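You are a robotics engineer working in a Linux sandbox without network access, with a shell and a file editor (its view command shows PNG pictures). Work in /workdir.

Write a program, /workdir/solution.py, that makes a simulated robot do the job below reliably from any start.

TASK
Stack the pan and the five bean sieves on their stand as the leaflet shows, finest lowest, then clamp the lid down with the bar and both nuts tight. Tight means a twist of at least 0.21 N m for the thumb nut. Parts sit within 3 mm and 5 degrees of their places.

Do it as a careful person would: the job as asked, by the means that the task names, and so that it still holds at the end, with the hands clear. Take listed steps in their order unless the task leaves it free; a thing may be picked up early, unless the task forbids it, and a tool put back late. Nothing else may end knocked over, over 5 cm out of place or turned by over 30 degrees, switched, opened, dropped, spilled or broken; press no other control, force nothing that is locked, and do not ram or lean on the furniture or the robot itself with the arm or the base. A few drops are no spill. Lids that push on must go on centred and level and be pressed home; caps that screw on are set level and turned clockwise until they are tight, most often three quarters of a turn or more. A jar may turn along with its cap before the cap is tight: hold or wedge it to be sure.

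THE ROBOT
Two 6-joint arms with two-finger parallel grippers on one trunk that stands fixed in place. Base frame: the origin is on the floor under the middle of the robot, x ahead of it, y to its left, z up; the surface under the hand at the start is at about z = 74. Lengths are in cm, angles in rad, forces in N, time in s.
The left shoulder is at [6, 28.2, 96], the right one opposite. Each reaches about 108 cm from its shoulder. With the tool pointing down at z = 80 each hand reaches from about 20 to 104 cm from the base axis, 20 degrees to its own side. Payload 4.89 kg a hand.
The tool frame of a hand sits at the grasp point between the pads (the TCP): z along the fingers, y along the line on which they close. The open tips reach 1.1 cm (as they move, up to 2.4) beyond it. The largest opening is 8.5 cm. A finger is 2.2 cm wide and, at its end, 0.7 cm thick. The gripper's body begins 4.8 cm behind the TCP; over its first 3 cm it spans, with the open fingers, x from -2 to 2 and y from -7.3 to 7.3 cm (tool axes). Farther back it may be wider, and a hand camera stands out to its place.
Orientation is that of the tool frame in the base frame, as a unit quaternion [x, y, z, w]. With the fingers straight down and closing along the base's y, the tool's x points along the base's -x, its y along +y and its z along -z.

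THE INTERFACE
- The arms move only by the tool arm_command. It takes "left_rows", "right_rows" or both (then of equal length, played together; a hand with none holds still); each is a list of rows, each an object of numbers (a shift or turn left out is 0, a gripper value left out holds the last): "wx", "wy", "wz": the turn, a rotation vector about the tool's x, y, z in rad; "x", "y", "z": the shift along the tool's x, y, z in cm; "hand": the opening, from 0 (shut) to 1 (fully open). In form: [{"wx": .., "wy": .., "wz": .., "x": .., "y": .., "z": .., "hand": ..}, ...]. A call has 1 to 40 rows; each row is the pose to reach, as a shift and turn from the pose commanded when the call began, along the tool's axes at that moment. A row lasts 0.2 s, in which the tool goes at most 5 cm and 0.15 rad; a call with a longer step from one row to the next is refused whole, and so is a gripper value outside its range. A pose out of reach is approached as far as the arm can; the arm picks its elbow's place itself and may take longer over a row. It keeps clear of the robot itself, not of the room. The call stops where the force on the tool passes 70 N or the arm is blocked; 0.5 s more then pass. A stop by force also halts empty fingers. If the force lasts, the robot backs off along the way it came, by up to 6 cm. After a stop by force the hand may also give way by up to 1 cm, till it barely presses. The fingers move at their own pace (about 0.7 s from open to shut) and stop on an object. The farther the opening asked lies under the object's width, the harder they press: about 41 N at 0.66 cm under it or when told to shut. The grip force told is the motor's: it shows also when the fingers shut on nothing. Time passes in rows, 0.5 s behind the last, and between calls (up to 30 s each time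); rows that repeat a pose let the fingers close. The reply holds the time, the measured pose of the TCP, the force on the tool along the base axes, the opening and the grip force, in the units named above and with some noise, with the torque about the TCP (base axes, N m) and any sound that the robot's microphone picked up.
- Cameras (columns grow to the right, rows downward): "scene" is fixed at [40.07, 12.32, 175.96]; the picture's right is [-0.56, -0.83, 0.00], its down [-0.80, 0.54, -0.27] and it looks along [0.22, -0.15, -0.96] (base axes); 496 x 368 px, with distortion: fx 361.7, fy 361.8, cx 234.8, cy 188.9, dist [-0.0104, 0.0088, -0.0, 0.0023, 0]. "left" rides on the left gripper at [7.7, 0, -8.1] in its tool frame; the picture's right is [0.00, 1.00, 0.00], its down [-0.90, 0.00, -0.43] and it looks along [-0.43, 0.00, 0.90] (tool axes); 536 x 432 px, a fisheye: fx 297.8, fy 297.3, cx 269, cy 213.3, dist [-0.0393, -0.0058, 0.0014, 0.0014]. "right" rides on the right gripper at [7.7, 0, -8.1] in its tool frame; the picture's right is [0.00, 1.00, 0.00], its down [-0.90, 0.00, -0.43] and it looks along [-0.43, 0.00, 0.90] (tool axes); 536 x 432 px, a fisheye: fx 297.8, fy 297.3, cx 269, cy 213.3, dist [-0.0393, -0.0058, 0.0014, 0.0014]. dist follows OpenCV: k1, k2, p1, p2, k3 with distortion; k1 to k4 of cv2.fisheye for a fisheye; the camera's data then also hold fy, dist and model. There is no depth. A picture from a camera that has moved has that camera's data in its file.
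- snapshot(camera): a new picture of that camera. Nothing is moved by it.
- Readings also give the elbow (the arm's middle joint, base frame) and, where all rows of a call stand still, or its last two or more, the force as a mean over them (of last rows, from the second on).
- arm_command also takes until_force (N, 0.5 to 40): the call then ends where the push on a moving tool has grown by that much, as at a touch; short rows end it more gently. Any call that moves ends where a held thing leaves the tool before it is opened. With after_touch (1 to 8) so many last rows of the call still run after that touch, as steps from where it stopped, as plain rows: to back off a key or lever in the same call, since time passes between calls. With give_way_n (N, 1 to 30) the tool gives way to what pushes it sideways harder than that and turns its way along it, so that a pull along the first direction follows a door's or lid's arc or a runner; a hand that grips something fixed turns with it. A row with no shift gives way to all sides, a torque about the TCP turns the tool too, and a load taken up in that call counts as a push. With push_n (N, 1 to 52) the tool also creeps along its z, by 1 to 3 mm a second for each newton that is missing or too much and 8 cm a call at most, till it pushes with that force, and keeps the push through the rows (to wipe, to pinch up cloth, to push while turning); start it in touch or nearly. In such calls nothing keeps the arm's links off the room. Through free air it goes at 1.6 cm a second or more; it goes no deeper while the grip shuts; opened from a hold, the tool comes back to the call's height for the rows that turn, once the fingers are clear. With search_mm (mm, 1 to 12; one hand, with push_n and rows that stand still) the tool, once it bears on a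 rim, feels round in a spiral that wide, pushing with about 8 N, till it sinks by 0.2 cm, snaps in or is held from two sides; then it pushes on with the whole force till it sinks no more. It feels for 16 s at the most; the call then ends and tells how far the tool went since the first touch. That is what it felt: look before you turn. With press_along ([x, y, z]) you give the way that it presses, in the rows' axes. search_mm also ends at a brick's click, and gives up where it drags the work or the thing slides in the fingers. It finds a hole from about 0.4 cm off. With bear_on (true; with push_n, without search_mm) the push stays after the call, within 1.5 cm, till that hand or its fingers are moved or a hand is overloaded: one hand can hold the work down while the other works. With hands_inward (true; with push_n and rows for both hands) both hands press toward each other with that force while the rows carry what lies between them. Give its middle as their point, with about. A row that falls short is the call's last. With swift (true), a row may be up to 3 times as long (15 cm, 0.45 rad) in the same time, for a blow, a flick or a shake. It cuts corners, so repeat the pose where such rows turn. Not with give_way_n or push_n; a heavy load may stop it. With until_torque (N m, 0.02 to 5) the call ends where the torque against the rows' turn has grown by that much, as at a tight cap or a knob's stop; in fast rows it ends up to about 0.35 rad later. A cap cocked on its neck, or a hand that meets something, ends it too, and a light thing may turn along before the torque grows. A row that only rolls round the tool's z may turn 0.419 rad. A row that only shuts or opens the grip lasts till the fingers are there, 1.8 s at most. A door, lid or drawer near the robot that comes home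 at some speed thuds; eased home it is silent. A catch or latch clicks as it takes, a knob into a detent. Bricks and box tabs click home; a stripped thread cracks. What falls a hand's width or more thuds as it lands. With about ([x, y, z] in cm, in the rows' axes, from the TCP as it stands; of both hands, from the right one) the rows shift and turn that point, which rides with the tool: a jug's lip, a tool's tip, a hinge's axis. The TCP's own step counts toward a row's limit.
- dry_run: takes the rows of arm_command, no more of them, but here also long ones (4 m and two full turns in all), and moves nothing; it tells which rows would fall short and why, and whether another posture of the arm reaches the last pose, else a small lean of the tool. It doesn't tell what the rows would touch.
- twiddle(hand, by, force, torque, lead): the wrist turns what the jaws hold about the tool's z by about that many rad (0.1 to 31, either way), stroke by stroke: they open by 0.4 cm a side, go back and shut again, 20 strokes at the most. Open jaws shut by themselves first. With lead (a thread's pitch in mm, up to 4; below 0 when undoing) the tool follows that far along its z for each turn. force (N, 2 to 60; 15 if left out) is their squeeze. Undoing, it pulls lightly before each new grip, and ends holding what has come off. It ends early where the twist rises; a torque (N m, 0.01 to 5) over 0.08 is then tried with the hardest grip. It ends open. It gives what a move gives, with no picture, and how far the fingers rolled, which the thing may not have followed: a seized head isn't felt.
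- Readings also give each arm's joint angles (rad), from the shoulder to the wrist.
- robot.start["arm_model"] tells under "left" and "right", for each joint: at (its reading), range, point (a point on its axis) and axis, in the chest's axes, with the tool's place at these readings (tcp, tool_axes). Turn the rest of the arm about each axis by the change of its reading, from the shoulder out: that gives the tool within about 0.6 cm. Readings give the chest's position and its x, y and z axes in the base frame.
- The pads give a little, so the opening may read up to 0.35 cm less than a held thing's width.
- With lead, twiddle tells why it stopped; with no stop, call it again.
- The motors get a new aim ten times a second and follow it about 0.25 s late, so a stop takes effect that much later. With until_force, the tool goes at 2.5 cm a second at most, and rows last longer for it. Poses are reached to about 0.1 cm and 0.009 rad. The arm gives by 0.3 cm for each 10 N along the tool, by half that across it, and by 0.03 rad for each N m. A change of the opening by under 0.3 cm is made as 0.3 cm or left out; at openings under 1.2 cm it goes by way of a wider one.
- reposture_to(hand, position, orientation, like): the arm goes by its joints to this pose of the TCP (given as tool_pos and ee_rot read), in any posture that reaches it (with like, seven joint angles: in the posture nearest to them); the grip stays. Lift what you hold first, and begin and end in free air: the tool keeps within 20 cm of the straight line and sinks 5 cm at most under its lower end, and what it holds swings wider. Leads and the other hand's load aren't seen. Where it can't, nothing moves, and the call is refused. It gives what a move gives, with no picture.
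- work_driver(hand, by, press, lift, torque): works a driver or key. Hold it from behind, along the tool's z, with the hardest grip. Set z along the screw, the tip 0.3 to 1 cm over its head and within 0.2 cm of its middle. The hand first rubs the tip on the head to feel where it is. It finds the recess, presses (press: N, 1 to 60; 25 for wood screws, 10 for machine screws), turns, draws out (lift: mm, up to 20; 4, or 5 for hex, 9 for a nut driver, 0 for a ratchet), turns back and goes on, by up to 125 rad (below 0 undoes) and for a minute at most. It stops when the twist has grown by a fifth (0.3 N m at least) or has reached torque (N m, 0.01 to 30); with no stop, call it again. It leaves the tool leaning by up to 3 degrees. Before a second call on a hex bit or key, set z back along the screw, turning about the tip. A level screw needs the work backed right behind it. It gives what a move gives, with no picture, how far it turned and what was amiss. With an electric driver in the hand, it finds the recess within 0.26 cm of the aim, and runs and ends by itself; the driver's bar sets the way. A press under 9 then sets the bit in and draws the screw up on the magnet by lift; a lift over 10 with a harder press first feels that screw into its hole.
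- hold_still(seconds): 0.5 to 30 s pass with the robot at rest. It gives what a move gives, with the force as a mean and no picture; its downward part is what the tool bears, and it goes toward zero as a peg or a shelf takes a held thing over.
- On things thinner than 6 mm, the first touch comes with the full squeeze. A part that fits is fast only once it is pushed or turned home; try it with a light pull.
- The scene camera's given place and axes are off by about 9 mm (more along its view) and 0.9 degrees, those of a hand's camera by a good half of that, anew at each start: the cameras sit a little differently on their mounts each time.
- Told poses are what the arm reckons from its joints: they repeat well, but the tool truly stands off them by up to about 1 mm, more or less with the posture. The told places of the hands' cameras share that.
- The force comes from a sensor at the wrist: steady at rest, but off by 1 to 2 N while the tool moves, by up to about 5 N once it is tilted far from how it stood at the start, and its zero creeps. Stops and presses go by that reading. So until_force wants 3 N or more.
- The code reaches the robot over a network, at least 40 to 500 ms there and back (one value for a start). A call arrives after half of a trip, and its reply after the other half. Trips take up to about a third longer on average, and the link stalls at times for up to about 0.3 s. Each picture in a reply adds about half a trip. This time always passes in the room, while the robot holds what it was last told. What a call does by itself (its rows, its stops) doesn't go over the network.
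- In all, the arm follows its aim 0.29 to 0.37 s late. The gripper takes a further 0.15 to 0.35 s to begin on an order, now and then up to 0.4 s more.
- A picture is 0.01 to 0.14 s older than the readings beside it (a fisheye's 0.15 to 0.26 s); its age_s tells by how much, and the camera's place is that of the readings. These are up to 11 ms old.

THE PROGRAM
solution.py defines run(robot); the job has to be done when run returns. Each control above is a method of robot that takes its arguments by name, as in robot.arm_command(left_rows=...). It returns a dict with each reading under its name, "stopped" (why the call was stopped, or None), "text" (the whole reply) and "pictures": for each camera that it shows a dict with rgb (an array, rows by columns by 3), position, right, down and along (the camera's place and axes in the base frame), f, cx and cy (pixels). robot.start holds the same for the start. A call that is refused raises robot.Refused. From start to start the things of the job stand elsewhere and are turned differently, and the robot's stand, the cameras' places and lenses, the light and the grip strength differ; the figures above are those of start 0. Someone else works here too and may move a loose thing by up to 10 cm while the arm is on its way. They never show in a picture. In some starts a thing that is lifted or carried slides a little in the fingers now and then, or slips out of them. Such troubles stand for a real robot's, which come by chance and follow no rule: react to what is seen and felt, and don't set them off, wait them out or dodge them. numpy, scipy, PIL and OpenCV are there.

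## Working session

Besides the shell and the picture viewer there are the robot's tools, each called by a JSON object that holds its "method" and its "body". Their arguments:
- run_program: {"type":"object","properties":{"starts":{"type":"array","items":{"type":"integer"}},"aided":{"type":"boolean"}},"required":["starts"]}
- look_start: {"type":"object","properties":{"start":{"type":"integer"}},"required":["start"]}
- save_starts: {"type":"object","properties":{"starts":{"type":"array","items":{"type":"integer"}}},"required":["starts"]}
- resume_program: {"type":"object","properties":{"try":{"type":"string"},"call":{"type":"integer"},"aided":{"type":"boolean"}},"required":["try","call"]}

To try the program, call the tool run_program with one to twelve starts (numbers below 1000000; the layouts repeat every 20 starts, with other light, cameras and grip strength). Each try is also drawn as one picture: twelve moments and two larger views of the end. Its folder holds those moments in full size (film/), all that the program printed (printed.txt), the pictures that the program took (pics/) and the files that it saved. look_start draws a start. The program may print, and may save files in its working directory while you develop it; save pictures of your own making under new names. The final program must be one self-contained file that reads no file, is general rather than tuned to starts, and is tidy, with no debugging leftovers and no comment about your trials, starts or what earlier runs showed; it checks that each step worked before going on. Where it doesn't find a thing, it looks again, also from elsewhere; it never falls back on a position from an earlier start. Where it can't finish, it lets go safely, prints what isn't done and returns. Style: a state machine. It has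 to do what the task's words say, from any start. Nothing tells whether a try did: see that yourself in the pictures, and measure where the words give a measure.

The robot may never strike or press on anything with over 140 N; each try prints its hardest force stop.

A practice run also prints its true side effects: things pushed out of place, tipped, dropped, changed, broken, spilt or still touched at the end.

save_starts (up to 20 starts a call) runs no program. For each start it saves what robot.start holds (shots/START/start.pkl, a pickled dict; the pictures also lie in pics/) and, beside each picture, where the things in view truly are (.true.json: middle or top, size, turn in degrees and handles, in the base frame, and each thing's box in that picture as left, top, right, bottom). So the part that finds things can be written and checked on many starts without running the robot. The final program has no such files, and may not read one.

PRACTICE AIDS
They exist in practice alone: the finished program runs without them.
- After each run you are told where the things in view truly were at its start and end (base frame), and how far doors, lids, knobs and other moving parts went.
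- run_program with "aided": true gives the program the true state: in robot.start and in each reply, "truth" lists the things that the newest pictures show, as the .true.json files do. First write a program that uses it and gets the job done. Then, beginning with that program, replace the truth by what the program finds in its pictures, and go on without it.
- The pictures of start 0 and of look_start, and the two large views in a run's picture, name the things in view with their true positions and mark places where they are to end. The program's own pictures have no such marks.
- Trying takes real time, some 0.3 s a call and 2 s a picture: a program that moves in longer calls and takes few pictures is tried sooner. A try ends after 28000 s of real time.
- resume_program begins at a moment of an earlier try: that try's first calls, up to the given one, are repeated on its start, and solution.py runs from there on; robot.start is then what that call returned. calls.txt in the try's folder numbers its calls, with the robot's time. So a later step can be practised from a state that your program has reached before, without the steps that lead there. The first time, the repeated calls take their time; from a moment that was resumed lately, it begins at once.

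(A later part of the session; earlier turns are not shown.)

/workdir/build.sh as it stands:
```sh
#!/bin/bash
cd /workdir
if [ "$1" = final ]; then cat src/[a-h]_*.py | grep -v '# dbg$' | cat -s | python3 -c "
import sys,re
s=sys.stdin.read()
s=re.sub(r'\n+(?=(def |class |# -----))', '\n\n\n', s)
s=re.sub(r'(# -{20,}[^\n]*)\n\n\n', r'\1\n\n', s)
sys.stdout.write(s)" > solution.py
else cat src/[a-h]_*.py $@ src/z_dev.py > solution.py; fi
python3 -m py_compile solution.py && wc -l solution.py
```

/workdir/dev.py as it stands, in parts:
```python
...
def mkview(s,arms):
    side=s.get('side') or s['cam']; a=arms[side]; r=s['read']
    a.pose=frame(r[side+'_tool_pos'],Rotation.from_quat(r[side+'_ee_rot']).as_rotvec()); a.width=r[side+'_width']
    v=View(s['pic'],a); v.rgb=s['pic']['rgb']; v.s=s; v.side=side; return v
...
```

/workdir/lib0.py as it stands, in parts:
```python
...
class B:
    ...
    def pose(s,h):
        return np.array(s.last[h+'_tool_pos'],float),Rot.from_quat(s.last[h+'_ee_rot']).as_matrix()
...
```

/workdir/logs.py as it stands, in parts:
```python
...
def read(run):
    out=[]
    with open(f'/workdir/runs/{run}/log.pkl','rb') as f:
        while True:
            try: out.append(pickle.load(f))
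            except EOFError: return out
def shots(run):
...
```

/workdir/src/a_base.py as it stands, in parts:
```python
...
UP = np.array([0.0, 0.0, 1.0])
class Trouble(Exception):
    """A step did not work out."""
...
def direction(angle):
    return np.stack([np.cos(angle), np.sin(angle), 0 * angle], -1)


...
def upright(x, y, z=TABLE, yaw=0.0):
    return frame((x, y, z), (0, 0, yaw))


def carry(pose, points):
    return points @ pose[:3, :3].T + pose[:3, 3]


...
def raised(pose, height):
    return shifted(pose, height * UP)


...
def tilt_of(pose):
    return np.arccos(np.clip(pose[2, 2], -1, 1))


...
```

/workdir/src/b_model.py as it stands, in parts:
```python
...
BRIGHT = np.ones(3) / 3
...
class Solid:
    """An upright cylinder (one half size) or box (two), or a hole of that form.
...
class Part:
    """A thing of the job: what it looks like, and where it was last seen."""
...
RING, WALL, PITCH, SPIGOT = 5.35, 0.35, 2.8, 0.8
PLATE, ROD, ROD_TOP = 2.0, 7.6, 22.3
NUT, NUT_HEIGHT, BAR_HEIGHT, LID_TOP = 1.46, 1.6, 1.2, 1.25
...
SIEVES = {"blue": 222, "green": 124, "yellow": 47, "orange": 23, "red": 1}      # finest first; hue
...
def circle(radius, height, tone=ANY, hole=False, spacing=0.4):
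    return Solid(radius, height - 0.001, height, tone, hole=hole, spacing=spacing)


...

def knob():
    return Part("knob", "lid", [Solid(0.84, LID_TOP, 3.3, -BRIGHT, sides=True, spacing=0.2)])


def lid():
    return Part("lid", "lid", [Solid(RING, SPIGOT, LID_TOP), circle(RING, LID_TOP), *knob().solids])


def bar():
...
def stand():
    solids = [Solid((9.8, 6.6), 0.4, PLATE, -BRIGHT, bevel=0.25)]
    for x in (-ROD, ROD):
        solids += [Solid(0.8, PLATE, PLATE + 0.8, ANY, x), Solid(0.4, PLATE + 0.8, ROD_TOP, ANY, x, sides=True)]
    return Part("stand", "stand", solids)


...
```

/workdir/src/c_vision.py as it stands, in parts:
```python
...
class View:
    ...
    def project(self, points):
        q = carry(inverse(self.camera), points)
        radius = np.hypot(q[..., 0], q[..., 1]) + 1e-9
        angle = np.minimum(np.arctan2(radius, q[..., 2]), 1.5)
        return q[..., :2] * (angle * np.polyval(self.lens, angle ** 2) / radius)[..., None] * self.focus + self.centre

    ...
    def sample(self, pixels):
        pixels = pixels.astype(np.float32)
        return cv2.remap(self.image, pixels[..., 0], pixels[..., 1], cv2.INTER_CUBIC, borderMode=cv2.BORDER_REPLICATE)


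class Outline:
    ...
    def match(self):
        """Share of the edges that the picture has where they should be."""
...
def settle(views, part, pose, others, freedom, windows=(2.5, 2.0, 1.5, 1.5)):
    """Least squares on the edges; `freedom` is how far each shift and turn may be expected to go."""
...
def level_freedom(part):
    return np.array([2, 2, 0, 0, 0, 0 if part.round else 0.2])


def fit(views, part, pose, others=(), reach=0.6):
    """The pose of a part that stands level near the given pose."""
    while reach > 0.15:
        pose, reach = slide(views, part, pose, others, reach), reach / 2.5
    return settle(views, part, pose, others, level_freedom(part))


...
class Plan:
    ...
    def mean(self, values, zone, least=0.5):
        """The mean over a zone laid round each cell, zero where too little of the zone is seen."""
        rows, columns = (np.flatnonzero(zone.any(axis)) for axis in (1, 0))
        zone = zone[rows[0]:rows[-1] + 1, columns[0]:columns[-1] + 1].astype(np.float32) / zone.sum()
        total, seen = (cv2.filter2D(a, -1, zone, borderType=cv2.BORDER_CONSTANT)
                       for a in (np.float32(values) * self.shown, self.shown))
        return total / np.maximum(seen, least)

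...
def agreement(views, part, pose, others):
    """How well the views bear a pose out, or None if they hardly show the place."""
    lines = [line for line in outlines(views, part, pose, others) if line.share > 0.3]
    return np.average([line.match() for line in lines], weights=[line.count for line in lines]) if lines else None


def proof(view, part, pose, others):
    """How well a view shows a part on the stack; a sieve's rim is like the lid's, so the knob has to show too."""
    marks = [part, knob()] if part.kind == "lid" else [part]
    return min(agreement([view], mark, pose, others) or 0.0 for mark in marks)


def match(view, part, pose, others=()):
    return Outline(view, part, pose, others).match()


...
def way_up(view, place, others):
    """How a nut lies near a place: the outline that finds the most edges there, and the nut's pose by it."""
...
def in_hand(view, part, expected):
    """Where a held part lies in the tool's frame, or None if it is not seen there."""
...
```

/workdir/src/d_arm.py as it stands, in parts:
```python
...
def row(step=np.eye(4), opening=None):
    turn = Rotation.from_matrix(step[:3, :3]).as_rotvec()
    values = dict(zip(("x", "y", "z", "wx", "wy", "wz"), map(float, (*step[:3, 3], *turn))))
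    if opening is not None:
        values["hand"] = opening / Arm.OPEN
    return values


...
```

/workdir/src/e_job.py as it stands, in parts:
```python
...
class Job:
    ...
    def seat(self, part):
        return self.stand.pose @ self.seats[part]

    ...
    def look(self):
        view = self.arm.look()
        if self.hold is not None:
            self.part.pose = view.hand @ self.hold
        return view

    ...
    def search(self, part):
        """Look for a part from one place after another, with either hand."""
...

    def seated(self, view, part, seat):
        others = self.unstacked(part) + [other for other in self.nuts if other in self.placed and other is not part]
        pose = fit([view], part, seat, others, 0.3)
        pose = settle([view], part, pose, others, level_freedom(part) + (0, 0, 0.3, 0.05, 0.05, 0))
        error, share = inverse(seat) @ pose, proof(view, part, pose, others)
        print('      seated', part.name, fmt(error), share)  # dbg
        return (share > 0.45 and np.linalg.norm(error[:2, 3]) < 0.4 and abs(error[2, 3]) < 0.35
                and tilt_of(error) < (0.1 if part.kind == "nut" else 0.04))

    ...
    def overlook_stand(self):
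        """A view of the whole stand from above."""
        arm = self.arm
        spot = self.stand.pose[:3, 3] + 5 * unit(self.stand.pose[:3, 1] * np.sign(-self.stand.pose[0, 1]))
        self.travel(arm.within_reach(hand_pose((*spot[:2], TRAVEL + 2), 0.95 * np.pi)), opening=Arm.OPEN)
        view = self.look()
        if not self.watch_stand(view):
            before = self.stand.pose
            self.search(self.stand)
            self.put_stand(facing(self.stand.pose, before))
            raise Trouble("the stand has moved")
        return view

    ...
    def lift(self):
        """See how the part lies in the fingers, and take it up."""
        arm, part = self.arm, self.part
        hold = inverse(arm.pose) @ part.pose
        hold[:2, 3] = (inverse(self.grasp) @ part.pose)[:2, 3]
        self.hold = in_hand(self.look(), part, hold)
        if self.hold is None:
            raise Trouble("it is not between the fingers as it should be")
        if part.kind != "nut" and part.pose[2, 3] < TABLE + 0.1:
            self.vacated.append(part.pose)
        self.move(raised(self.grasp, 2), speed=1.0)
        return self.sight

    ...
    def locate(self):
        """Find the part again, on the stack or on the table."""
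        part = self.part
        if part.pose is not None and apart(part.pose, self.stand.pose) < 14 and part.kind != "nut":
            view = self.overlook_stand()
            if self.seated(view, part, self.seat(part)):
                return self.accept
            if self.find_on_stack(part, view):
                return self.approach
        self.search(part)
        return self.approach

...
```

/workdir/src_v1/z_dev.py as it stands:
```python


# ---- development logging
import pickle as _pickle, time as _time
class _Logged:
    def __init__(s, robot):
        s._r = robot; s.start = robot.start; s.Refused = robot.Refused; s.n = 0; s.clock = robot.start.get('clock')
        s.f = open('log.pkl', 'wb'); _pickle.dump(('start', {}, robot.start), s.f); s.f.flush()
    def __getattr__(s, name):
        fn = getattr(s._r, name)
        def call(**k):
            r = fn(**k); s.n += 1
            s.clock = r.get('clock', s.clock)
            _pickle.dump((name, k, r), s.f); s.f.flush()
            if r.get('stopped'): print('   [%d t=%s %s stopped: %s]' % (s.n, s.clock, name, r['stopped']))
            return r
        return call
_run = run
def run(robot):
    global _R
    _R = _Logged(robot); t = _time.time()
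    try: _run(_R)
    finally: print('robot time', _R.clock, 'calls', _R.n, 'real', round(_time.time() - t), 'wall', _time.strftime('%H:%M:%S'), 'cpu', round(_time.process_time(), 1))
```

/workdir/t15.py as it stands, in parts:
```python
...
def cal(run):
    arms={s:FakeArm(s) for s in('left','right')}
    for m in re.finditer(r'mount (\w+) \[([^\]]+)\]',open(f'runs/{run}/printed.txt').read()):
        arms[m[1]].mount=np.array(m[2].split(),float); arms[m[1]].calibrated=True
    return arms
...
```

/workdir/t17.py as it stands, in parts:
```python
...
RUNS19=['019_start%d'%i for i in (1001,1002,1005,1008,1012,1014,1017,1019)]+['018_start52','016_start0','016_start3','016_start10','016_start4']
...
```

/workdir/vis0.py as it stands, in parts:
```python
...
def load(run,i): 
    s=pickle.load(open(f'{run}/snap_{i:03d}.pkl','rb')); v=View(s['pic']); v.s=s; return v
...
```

```bash
cd /workdir && grep -nE "DROP|TRUTH|^[a-z].*: |find |propped|grasp" runs/019_start1017/printed.txt | sed -n '30,110p' | cut -c1-190
```

```text
41:      find pan 0.59 (72.18 -29.11 74.00 t 0.0 0.0 y 0.0)
43:        propped 0.83 (72.17 -29.07 74.04 t -0.5 -0.2 y 0.0) 0.88 0.91
44:        propped 0.32 (77.36 -38.33 79.56 t -23.0 21.9 y 5.5) 0.68 0.14
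45:      find pan 0.80 (72.16 -29.08 74.00 t 0.0 0.0 y 0.0)
46:      grasp right (67.16 -27.74 77.80 t 0.0 0.0 y -105.0) cost 6.0 moved 0.04 gap 3.27 lift False
63:      find blue 0.81 (57.33 19.64 74.00 t 0.0 0.0 y 0.0)
64:      grasp right (52.84 22.23 77.80 t 0.0 0.0 y -120.0) cost 5.5 moved 0.21 gap 3.04 lift False
82:      find green 0.72 (59.28 -35.41 74.00 t 0.0 0.0 y 0.0)
83:      grasp right (54.80 -32.82 77.80 t 0.0 0.0 y -120.0) cost 4.6 moved 0.05 gap 5.58 lift False
101:      find yellow 0.89 (71.11 15.10 74.00 t 0.0 0.0 y 0.0)
102:      grasp left (66.63 12.51 77.80 t 0.0 0.0 y 120.0) cost 6.7 moved 0.24 gap 7.06 lift False
108:DROP yellow from (71.11 15.10 74.00 t 0.0 0.0 y 0.0) row 11 at [ 60.2   0.5 103.5] stand (58.99 -11.53 74.00 t 0.0 0.0 y 90.0)
109:TRUTH [([60.2, 2.6, 76.9], 168)]
110:yellow: dropped
116:        propped 1.04 (60.20 2.60 76.77 t -1.5 10.2 y 0.3) 1.00 0.59
117:        propped 0.26 (93.30 10.84 77.13 t 11.8 0.3 y -0.0) 0.75 0.18
118:      find yellow 0.42 (60.19 2.57 74.00 t 0.0 0.0 y 0.0)
120:        propped 0.98 (60.34 2.01 74.51 t -1.1 10.6 y 0.2) 0.85 0.60
121:        propped 0.39 (63.65 -8.70 75.15 t 11.6 -0.1 y 0.0) 0.08 0.42
122:      find yellow 0.40 None
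123:        propped 1.08 (60.28 2.46 76.84 t 0.4 11.6 y -0.1) 1.00 0.55
124:        propped 0.26 (38.18 -8.13 77.44 t -32.8 -0.5 y -0.0) 0.39 0.20
125:      find yellow 0.40 None
126:        propped 1.06 (60.35 2.24 74.03 t -0.5 1.2 y -0.0) 0.92 0.76
127:        propped 0.30 (92.80 -1.87 78.65 t 23.5 22.3 y -5.8) 0.82 0.15
128:      find yellow 0.40 None
129:        propped 0.84 (60.21 2.01 74.74 t 0.9 7.8 y -0.2) 1.00 0.71
130:        propped 0.34 (55.59 -1.07 79.55 t 0.8 -32.9 y 0.5) 0.69 0.28
131:      find yellow 0.72 (60.21 2.01 74.74 t 0.9 7.8 y -0.2)
132:        propped 0.98 (59.98 2.01 74.78 t 8.3 8.4 y -0.6) 0.93 0.45
133:        propped 0.36 (63.97 -8.87 74.99 t -7.9 7.9 y 0.6) 0.08 0.42
134:      find yellow 0.40 None
135:        propped 1.06 (60.30 2.45 76.78 t -0.1 11.5 y 0.0) 1.00 0.56
136:        propped 0.26 (38.26 -8.16 77.29 t -33.0 -0.4 y -0.0) 0.36 0.21
137:      find yellow 0.40 None
138:        propped 1.04 (60.37 2.21 74.05 t -0.3 1.5 y 0.0) 0.92 0.76
139:        propped 0.30 (92.82 -1.90 78.68 t 23.4 22.1 y -5.7) 0.80 0.14
140:      find yellow 0.40 None
141:        propped 0.86 (60.24 2.03 74.76 t 0.3 7.4 y -0.0) 1.00 0.71
142:        propped 0.39 (55.64 -1.09 79.57 t 0.5 -32.8 y 0.3) 0.69 0.26
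143:      find yellow 0.72 (60.24 2.03 74.76 t 0.3 7.4 y -0.0)
144:        propped 0.98 (60.67 2.12 74.87 t -7.7 6.4 y 0.5) 0.87 0.48
145:        propped 0.41 (64.84 -8.71 76.36 t -15.7 15.8 y 2.3) 0.06 0.56
146:      find yellow 0.40 None
147:        propped 1.06 (60.37 2.36 73.83 t 3.4 1.3 y 0.1) 0.87 0.57
148:        propped 0.27 (38.83 -7.33 79.21 t -33.1 -0.4 y -0.0) 0.36 0.19
149:      find yellow 0.40 None
150:        propped 1.07 (60.30 2.16 74.06 t 0.4 1.8 y -0.0) 0.90 0.77
151:        propped 0.32 (94.58 -3.64 78.23 t 0.2 22.2 y -0.1) 0.62 0.12
152:      find yellow 0.40 None
153:        propped 0.86 (60.23 2.03 74.77 t 0.5 7.5 y -0.1) 1.00 0.71
154:        propped 0.34 (55.62 -1.08 79.55 t 1.0 -33.1 y 0.6) 0.70 0.27
155:      find yellow 0.72 (60.23 2.03 74.77 t 0.5 7.5 y -0.1)
156:        propped 1.00 (60.15 1.78 75.82 t -0.8 21.0 y 0.3) 0.88 0.47
157:        propped 0.40 (63.84 -8.81 75.11 t 0.3 11.2 y -0.1) 0.07 0.45
158:      find yellow 0.40 None
159:        propped 1.05 (60.29 2.45 76.81 t 0.0 11.9 y -0.0) 1.00 0.55
160:        propped 0.26 (38.42 -7.89 77.61 t -32.9 -0.5 y -0.0) 0.39 0.21
161:      find yellow 0.40 None
162:        propped 1.04 (60.39 2.23 74.04 t -0.6 1.6 y 0.0) 0.92 0.75
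163:        propped 0.29 (92.81 -1.89 78.66 t 23.5 22.2 y -5.7) 0.83 0.14
164:      find yellow 0.40 None
165:        propped 0.86 (60.04 2.06 74.83 t 5.3 7.9 y -0.2) 1.00 0.68
166:        propped 0.38 (55.62 -1.32 79.40 t 0.7 -32.5 y 0.4) 0.68 0.28
167:      find yellow 0.69 (60.04 2.06 74.83 t 5.3 7.9 y -0.2)
168:        propped 0.97 (60.08 1.81 75.82 t 0.2 21.4 y -0.1) 0.88 0.49
169:        propped 0.40 (63.51 -8.45 74.00 t 0.1 -0.0 y -0.0) 0.07 0.50
170:      find yellow 0.40 None
171:        propped 1.06 (60.35 2.37 73.88 t 3.2 0.6 y 0.0) 0.87 0.58
172:        propped 0.27 (38.78 -7.33 79.36 t -32.9 -0.3 y -0.0) 0.39 0.18
173:      find yellow 0.40 None
174:        propped 1.06 (60.41 2.21 74.03 t -0.9 1.5 y 0.0) 0.92 0.76
175:        propped 0.29 (96.43 -3.84 75.58 t -22.9 0.5 y 0.0) 0.59 0.17
176:      find yellow 0.40 None
177:        propped 0.85 (60.05 2.05 74.83 t 4.9 7.9 y -0.1) 1.00 0.67
178:        propped 0.33 (55.60 -1.07 79.54 t 0.8 -33.2 y 0.4) 0.70 0.25
179:      find yellow 0.68 (60.05 2.05 74.83 t 4.9 7.9 y -0.1)
180:yellow: it does not stay where it is seen
186:        propped 1.07 (61.09 2.77 74.53 t -18.7 -6.9 y -0.3) 0.95 0.82
187:        propped 0.27 (38.71 -7.43 79.11 t -32.9 -0.1 y -0.0) 0.39 0.18
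188:      find yellow 0.79 (61.09 2.77 74.53 t -18.7 -6.9 y -0.3)
```

```bash
cd /workdir && python3 - <<'EOF'
def sub(path, old, new):
    s=open(path).read(); assert s.count(old)==1,(path,old,s.count(old)); open(path,'w').write(s.replace(old,new))
B,C,E='src/b_model.py','src/c_vision.py','src/e_job.py'
sub(E,'''        self.hold = in_hand(self.look(), part, hold)
        if self.hold is None:''','''        view = self.look()
        if part.kind == "nut" and self.attempts[part] and tilt_of(way_up(view, (arm.pose @ hold)[:3, 3], ())[1]) > 1:
            raise Trouble("it is the wrong way up")
        self.hold = in_hand(view, part, hold)
        if self.hold is None:''')
sub(E,'def seated(self, view, part, seat):','def seated(self, view, part, seat, least=0.45):')
sub(E,'return (share > 0.45 and np','return (share > least and np')
sub(E,'if self.seated(view, part, self.seat(part)):\n                return self.accept','if self.seated(view, part, self.seat(part), 0.55):\n                return self.accept')
EOF
cat > t20.py <<'EOF'
from t17 import *
import io,contextlib
# lid proof: true seated lids and false ones
for run in RUNS19[:8]+['013_start22','013_start23','013_start24','013_start25','013_start26','013_start30']:
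    arms=cal(run); S=shots(run)
    txt=open(f'runs/{run}/printed.txt').read()
    for m in re.finditer(r'== (inspect|locate) lid \w+ t [\d.]+ call (\d+)\n(?:.*\n){0,3}?      stand \(([-\d.]+) ([-\d.]+) 74.00 t 0.0 0.0 y ([-\d.]+)\).*\n      seated lid (.*)',txt):
        s=[s for s in S if s['call']>int(m[2])][0]; v=mkview(s,arms); st=stand(); st.pose=upright(float(m[3]),float(m[4]),74,np.radians(float(m[5])))
        L=lid(); pose=fit([v],L,raised(st.pose,PLATE+6*PITCH),[st],0.3); pose=settle([v],L,pose,[st],level_freedom(L)+(0,0,.3,.05,.05,0))
        print(run,m[1],m[6][-40:],'proof %.2f'%proof(v,L,pose,[st]))
EOF
python3 t20.py
```

```text
019_start1001 locate .18 t -2.0 0.9 y 0.0) 0.5583333333333333 proof 0.28
019_start1002 locate .01 t -0.7 0.3 y 0.0) 0.4083333333333333 proof 0.42
019_start1002 inspect .09 t 0.1 -0.4 y 0.0) 0.7909090909090909 proof 0.79
019_start1005 locate 00 t -0.6 0.3 y 0.0) 0.31666666666666665 proof 0.22
019_start1005 inspect .07 t -0.3 0.2 y 0.0) 0.8333333333333334 proof 0.83
019_start1008 locate (0.07 0.11 -0.33 t 0.6 -0.7 y 0.0) 0.725 proof 0.39
019_start1012 locate 05 t 0.2 0.4 y -0.0) 0.38596491228070173 proof 0.40
019_start1012 inspect  0.03 t 0.3 0.0 y 0.0) 0.981651376146789 proof 0.99
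019_start1014 locate (0.05 0.38 -0.10 t -2.0 0.3 y 0.0) 0.575 proof 0.47
019_start1019 locate .23 t 0.4 0.6 y -0.0) 0.5083333333333333 proof 0.33
013_start22 inspect 7 t -0.1 -0.1 y -0.0) 0.8545454545454545 proof 0.86
013_start23 inspect 6 t -0.2 -0.1 y -0.0) 0.8715596330275229 proof 0.87
013_start24 inspect .05 t -0.0 0.2 y -0.0) 0.908256880733945 proof 0.91
013_start25 inspect 07 t -0.2 0.0 y -0.0) 0.8532110091743119 proof 0.85
013_start26 inspect .06 t 0.0 0.2 y -0.0) 0.8818181818181818 proof 0.88
013_start30 inspect 5 t -0.1 -0.0 y -0.0) 0.8796296296296297 proof 0.87
```

```bash
cd /workdir && cat >> t20.py <<'EOF'
        pts=np.vstack([r*direction(np.arange(12)*np.pi/6) for r in (.2,.4,.6)])+3.3*UP
        c=v.sample(v.project(carry(pose,pts))[None])[0].mean(1)
        print('     knob mean %.2f p80 %.2f max %.2f'%(c.mean(),np.percentile(c,80),c.max()), 'knob match %.2f'%match(v,knob(),pose,[st]))
        u=v.project(pose[None,:3,3]+UP)[0].astype(int); M=np.array([[1,0,u[0]-110],[0,1,u[1]-110]],float)
        TT=globals().setdefault('TT',[]); TT.append(cv2.warpAffine(v.rgb[...,::-1],M,(220,220),flags=cv2.WARP_INVERSE_MAP))
while len(TT)%8: TT.append(TT[0]*0)
cv2.imwrite('v/lids.png',np.vstack([np.hstack(TT[i:i+8]) for i in range(0,len(TT),8)]))
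EOF
python3 t20.py | paste - - | cut -c1-24,55-
```

```text
019_start1001 locate .183333333 proof 0.28	     knob mean 0.56 p80 0.74 max 0.97 knob match 0.28
019_start1002 locate .013333333 proof 0.42	     knob mean 0.55 p80 0.74 max 0.93 knob match 0.44
019_start1002 inspect .009090909 proof 0.79	     knob mean 0.13 p80 0.13 max 0.14 knob match 0.92
019_start1005 locate 00 6666665 proof 0.22	     knob mean 0.46 p80 0.60 max 0.72 knob match 0.22
019_start1005 inspect .033333334 proof 0.83	     knob mean 0.13 p80 0.13 max 0.14 knob match 1.00
019_start1008 locate (0.) 0.725 proof 0.39	     knob mean 0.43 p80 0.66 max 0.82 knob match 0.39
019_start1012 locate 05 8070173 proof 0.40	     knob mean 0.69 p80 1.11 max 1.22 knob match 0.58
019_start1012 inspect  076146789 proof 0.99	     knob mean 0.09 p80 0.10 max 0.11 knob match 1.00
019_start1014 locate (0.) 0.575 proof 0.47	     knob mean 0.53 p80 0.78 max 1.01 knob match 0.47
019_start1019 locate .233333333 proof 0.33	     knob mean 0.56 p80 0.77 max 0.96 knob match 0.33
013_start22 inspect 7 t 454545 proof 0.86	     knob mean 0.12 p80 0.13 max 0.15 knob match 1.00
013_start23 inspect 6 t 275229 proof 0.87	     knob mean 0.14 p80 0.15 max 0.17 knob match 1.00
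013_start24 inspect .05 733945 proof 0.91	     knob mean 0.11 p80 0.11 max 0.13 knob match 1.00
013_start25 inspect 07 t743119 proof 0.85	     knob mean 0.14 p80 0.14 max 0.16 knob match 1.00
013_start26 inspect .06 181818 proof 0.88	     knob mean 0.14 p80 0.15 max 0.16 knob match 0.94
013_start30 inspect 5 t 296297 proof 0.87	     knob mean 0.13 p80 0.13 max 0.14 knob match 1.00
```

View /workdir/v/lids.png

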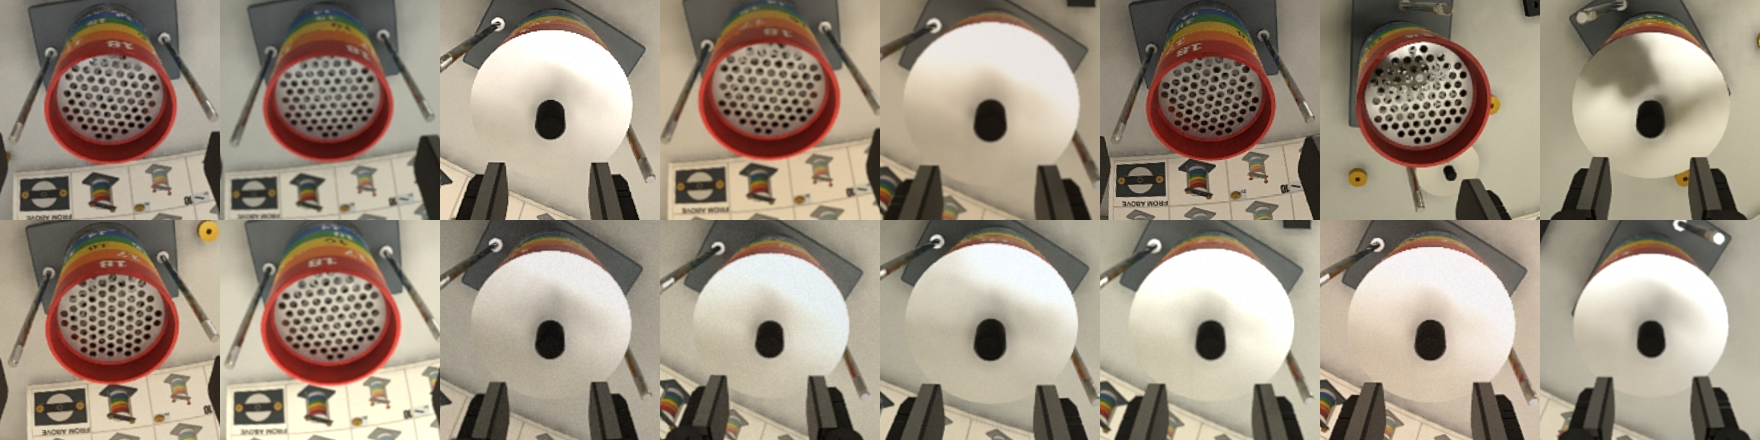

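```bash
cd /workdir && python3 - <<'EOF'
def sub(path, old, new):
    s=open(path).read(); assert s.count(old)==1,(path,old,s.count(old)); open(path,'w').write(s.replace(old,new))
B,C,E='src/b_model.py','src/c_vision.py','src/e_job.py'
sub(B,'''def knob():
    return Part("knob", "lid", [Solid(0.84, LID_TOP, 3.3, -BRIGHT, sides=True, spacing=0.2)])


def lid():
    return Part("lid", "lid", [Solid(RING, SPIGOT, LID_TOP), circle(RING, LID_TOP), *knob().solids])
''','''def lid():
    return Part("lid", "lid", [Solid(RING, SPIGOT, LID_TOP), circle(RING, LID_TOP),
                               Solid(0.84, LID_TOP, 3.3, -BRIGHT, sides=True, spacing=0.2)])
''')
sub(C,'''    """How well a view shows a part on the stack; a sieve's rim is like the lid's, so the knob has to show too."""
    marks = [part, knob()] if part.kind == "lid" else [part]
    return min(agreement([view], mark, pose, others) or 0.0 for mark in marks)
''','''    """How well a view shows a part on the stack. A sieve's rim is like the lid's, so the black knob has to show too."""
    if part.kind == "lid":
        knob = part.solids[-1]
        top = carry(pose, 0.6 * knob.rim + knob.high * UP)
        if np.percentile(view.sample(view.project(top[None])), 80) > 0.35:
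            return 0.0
    return agreement([view], part, pose, others) or 0.0
''')
EOF
sed -i '/pts=np.vstack/,$d' t20.py; python3 t20.py | cut -c1-24,55-; python3 - <<'EOF'
import json,glob,collections
c=collections.Counter()
for f in glob.glob('/workdir/shots/*/**/*.true.json',recursive=True):
    t=json.load(open(f)); t=t['things'] if isinstance(t,dict) else t
    for x in t: c[x['name']]+=1
print(c)
EOF
ls shots | tr '\n' ' '; ls shots/3 shots/3/pics
```

```text
019_start1001 locate .183333333 proof 0.00
019_start1002 locate .013333333 proof 0.00
019_start1002 inspect .009090909 proof 0.79
019_start1005 locate 00 6666665 proof 0.00
019_start1005 inspect .033333334 proof 0.83
019_start1008 locate (0.) 0.725 proof 0.00
019_start1012 locate 05 8070173 proof 0.00
019_start1012 inspect  076146789 proof 0.99
019_start1014 locate (0.) 0.575 proof 0.00
019_start1019 locate .233333333 proof 0.00
013_start22 inspect 7 t 454545 proof 0.86
013_start23 inspect 6 t 275229 proof 0.87
013_start24 inspect .05 733945 proof 0.91
013_start25 inspect 07 t743119 proof 0.85
013_start26 inspect .06 181818 proof 0.88
013_start30 inspect 5 t 296297 proof 0.87
Counter({'cork stopper': 297, 'thumb nut': 120, 'sieve stand': 60, 'silver catch pan': 60, 'blue sieve': 60, 'green sieve': 60, 'yellow sieve': 60, 'orange sieve': 60, 'red sieve': 60, 'sieve lid': 60, 'black clamp bar': 60, 'black loupe': 3})
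0 1 10 11 12 13 14 15 16 17 18 19 2 3 4 5 6 7 8 9 shots/3:
pics
start.pkl

shots/3/pics:
000_left.json
000_left.png
000_left.true.json
000_right.json
000_right.png
000_right.true.json
000_scene.json
000_scene.png
000_scene.true.json
```

```bash
cd /workdir && cat > t21.py <<'EOF'
from t15 import *
runs={}
for r in sorted(os.listdir('runs')):
    if r[:3] in('012','013','017','019') and os.path.exists(f'runs/{r}/log.pkl'): runs.setdefault(int(r.split('start')[1])%20,r)
rows=[]
for k in sorted(runs):
    run=runs[k]; arms=cal(run); S=shots(run); txt=open(f'runs/{run}/printed.txt').read(); row=[]
    for lev,name in enumerate(SIEVES):
        m=re.search(r'== inspect %s \w+ t [\d.]+ call (\d+)\n(?:.*\n){0,3}?      stand \(([-\d.]+) ([-\d.]+)'%name,txt)
        if not m: row.append(np.zeros((120,120,3),np.uint8)); continue
        s=[s for s in S if s['call']>int(m[1])][0]; v=mkview(s,arms)
        g=np.linspace(-6,6,120); P=np.stack([*np.meshgrid(g+float(m[2]),g+float(m[3])),np.full((120,120),76+2.8*(lev+1)+1.0)],-1)
        u=v.project(P).astype(np.float32); im=cv2.remap(v.rgb[...,::-1].copy(),u[...,0],u[...,1],cv2.INTER_CUBIC)
        cv2.putText(im,str(k),(2,12),0,0.45,(255,0,255),1); row.append(im)
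    rows.append(np.hstack(row))
while len(rows)%3: rows.append(rows[0]*0)
n=len(rows)//3
cv2.imwrite('v/mesh.png',np.hstack([np.vstack(rows[i*n:(i+1)*n]) for i in range(3)]))
print(runs)
EOF
python3 t21.py
```

```text
{1: '012_start21', 7: '012_start27', 9: '012_start29', 18: '012_start38', 2: '013_start22', 3: '013_start23', 4: '013_start24', 5: '013_start25', 6: '013_start26', 8: '013_start28', 10: '013_start30', 13: '013_start33', 0: '017_start40', 11: '017_start51', 12: '017_start52', 14: '017_start54', 15: '017_start55', 16: '017_start56', 17: '019_start1017', 19: '019_start1019'}
```

View /workdir/v/mesh.png

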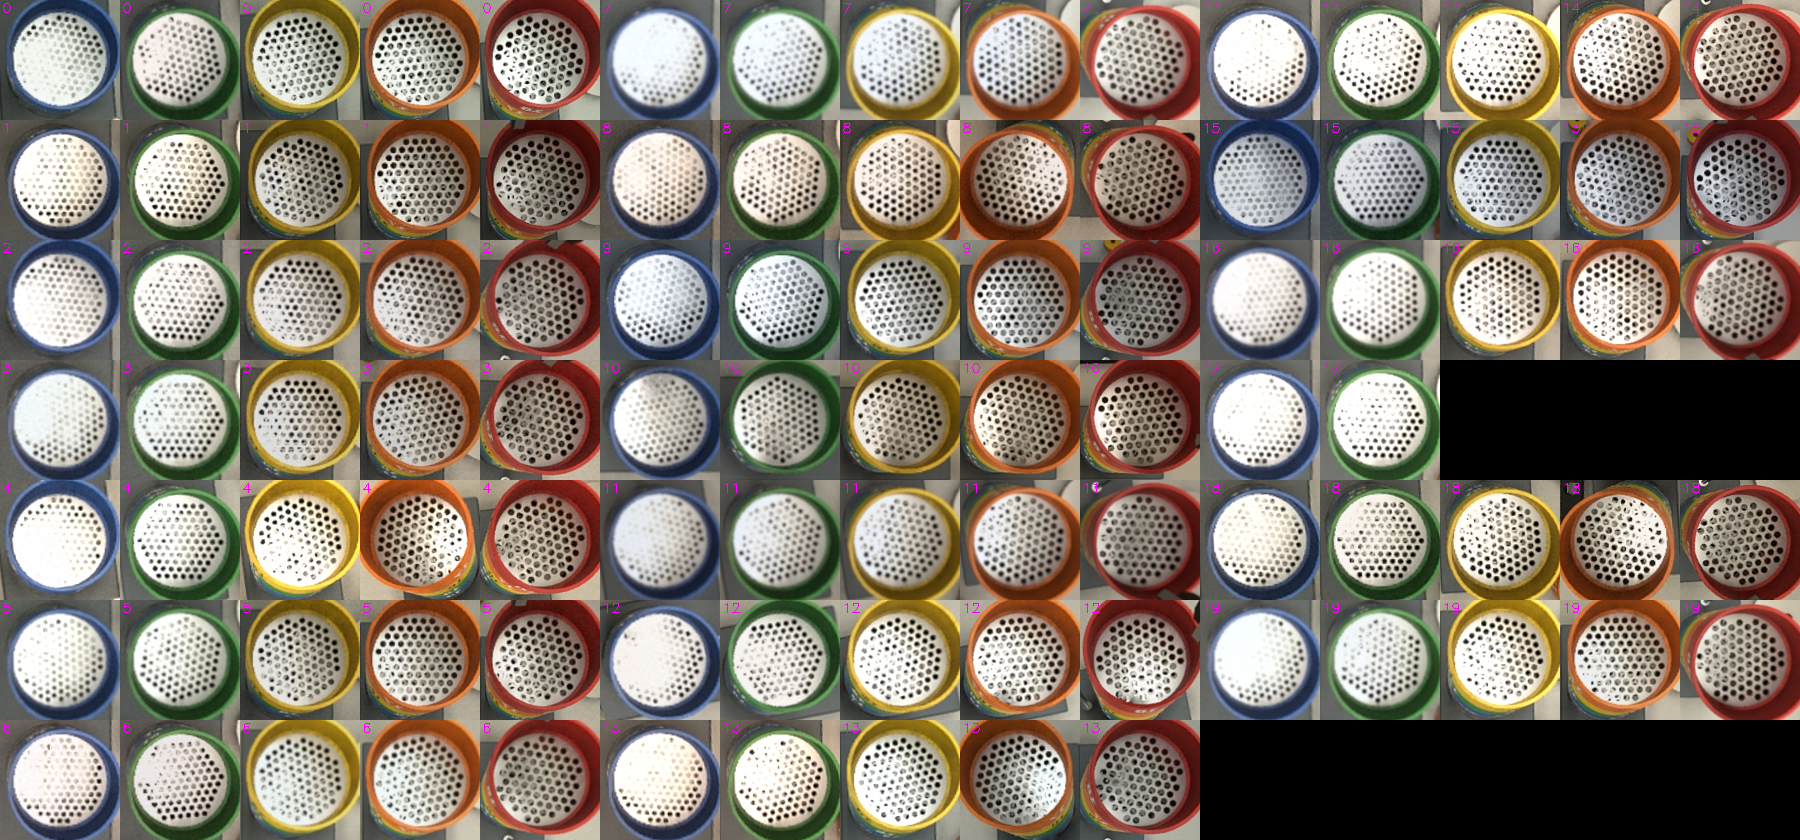

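```bash
cd /workdir && ./build.sh src/t_drop.py
```

```text
1690 solution.py
```

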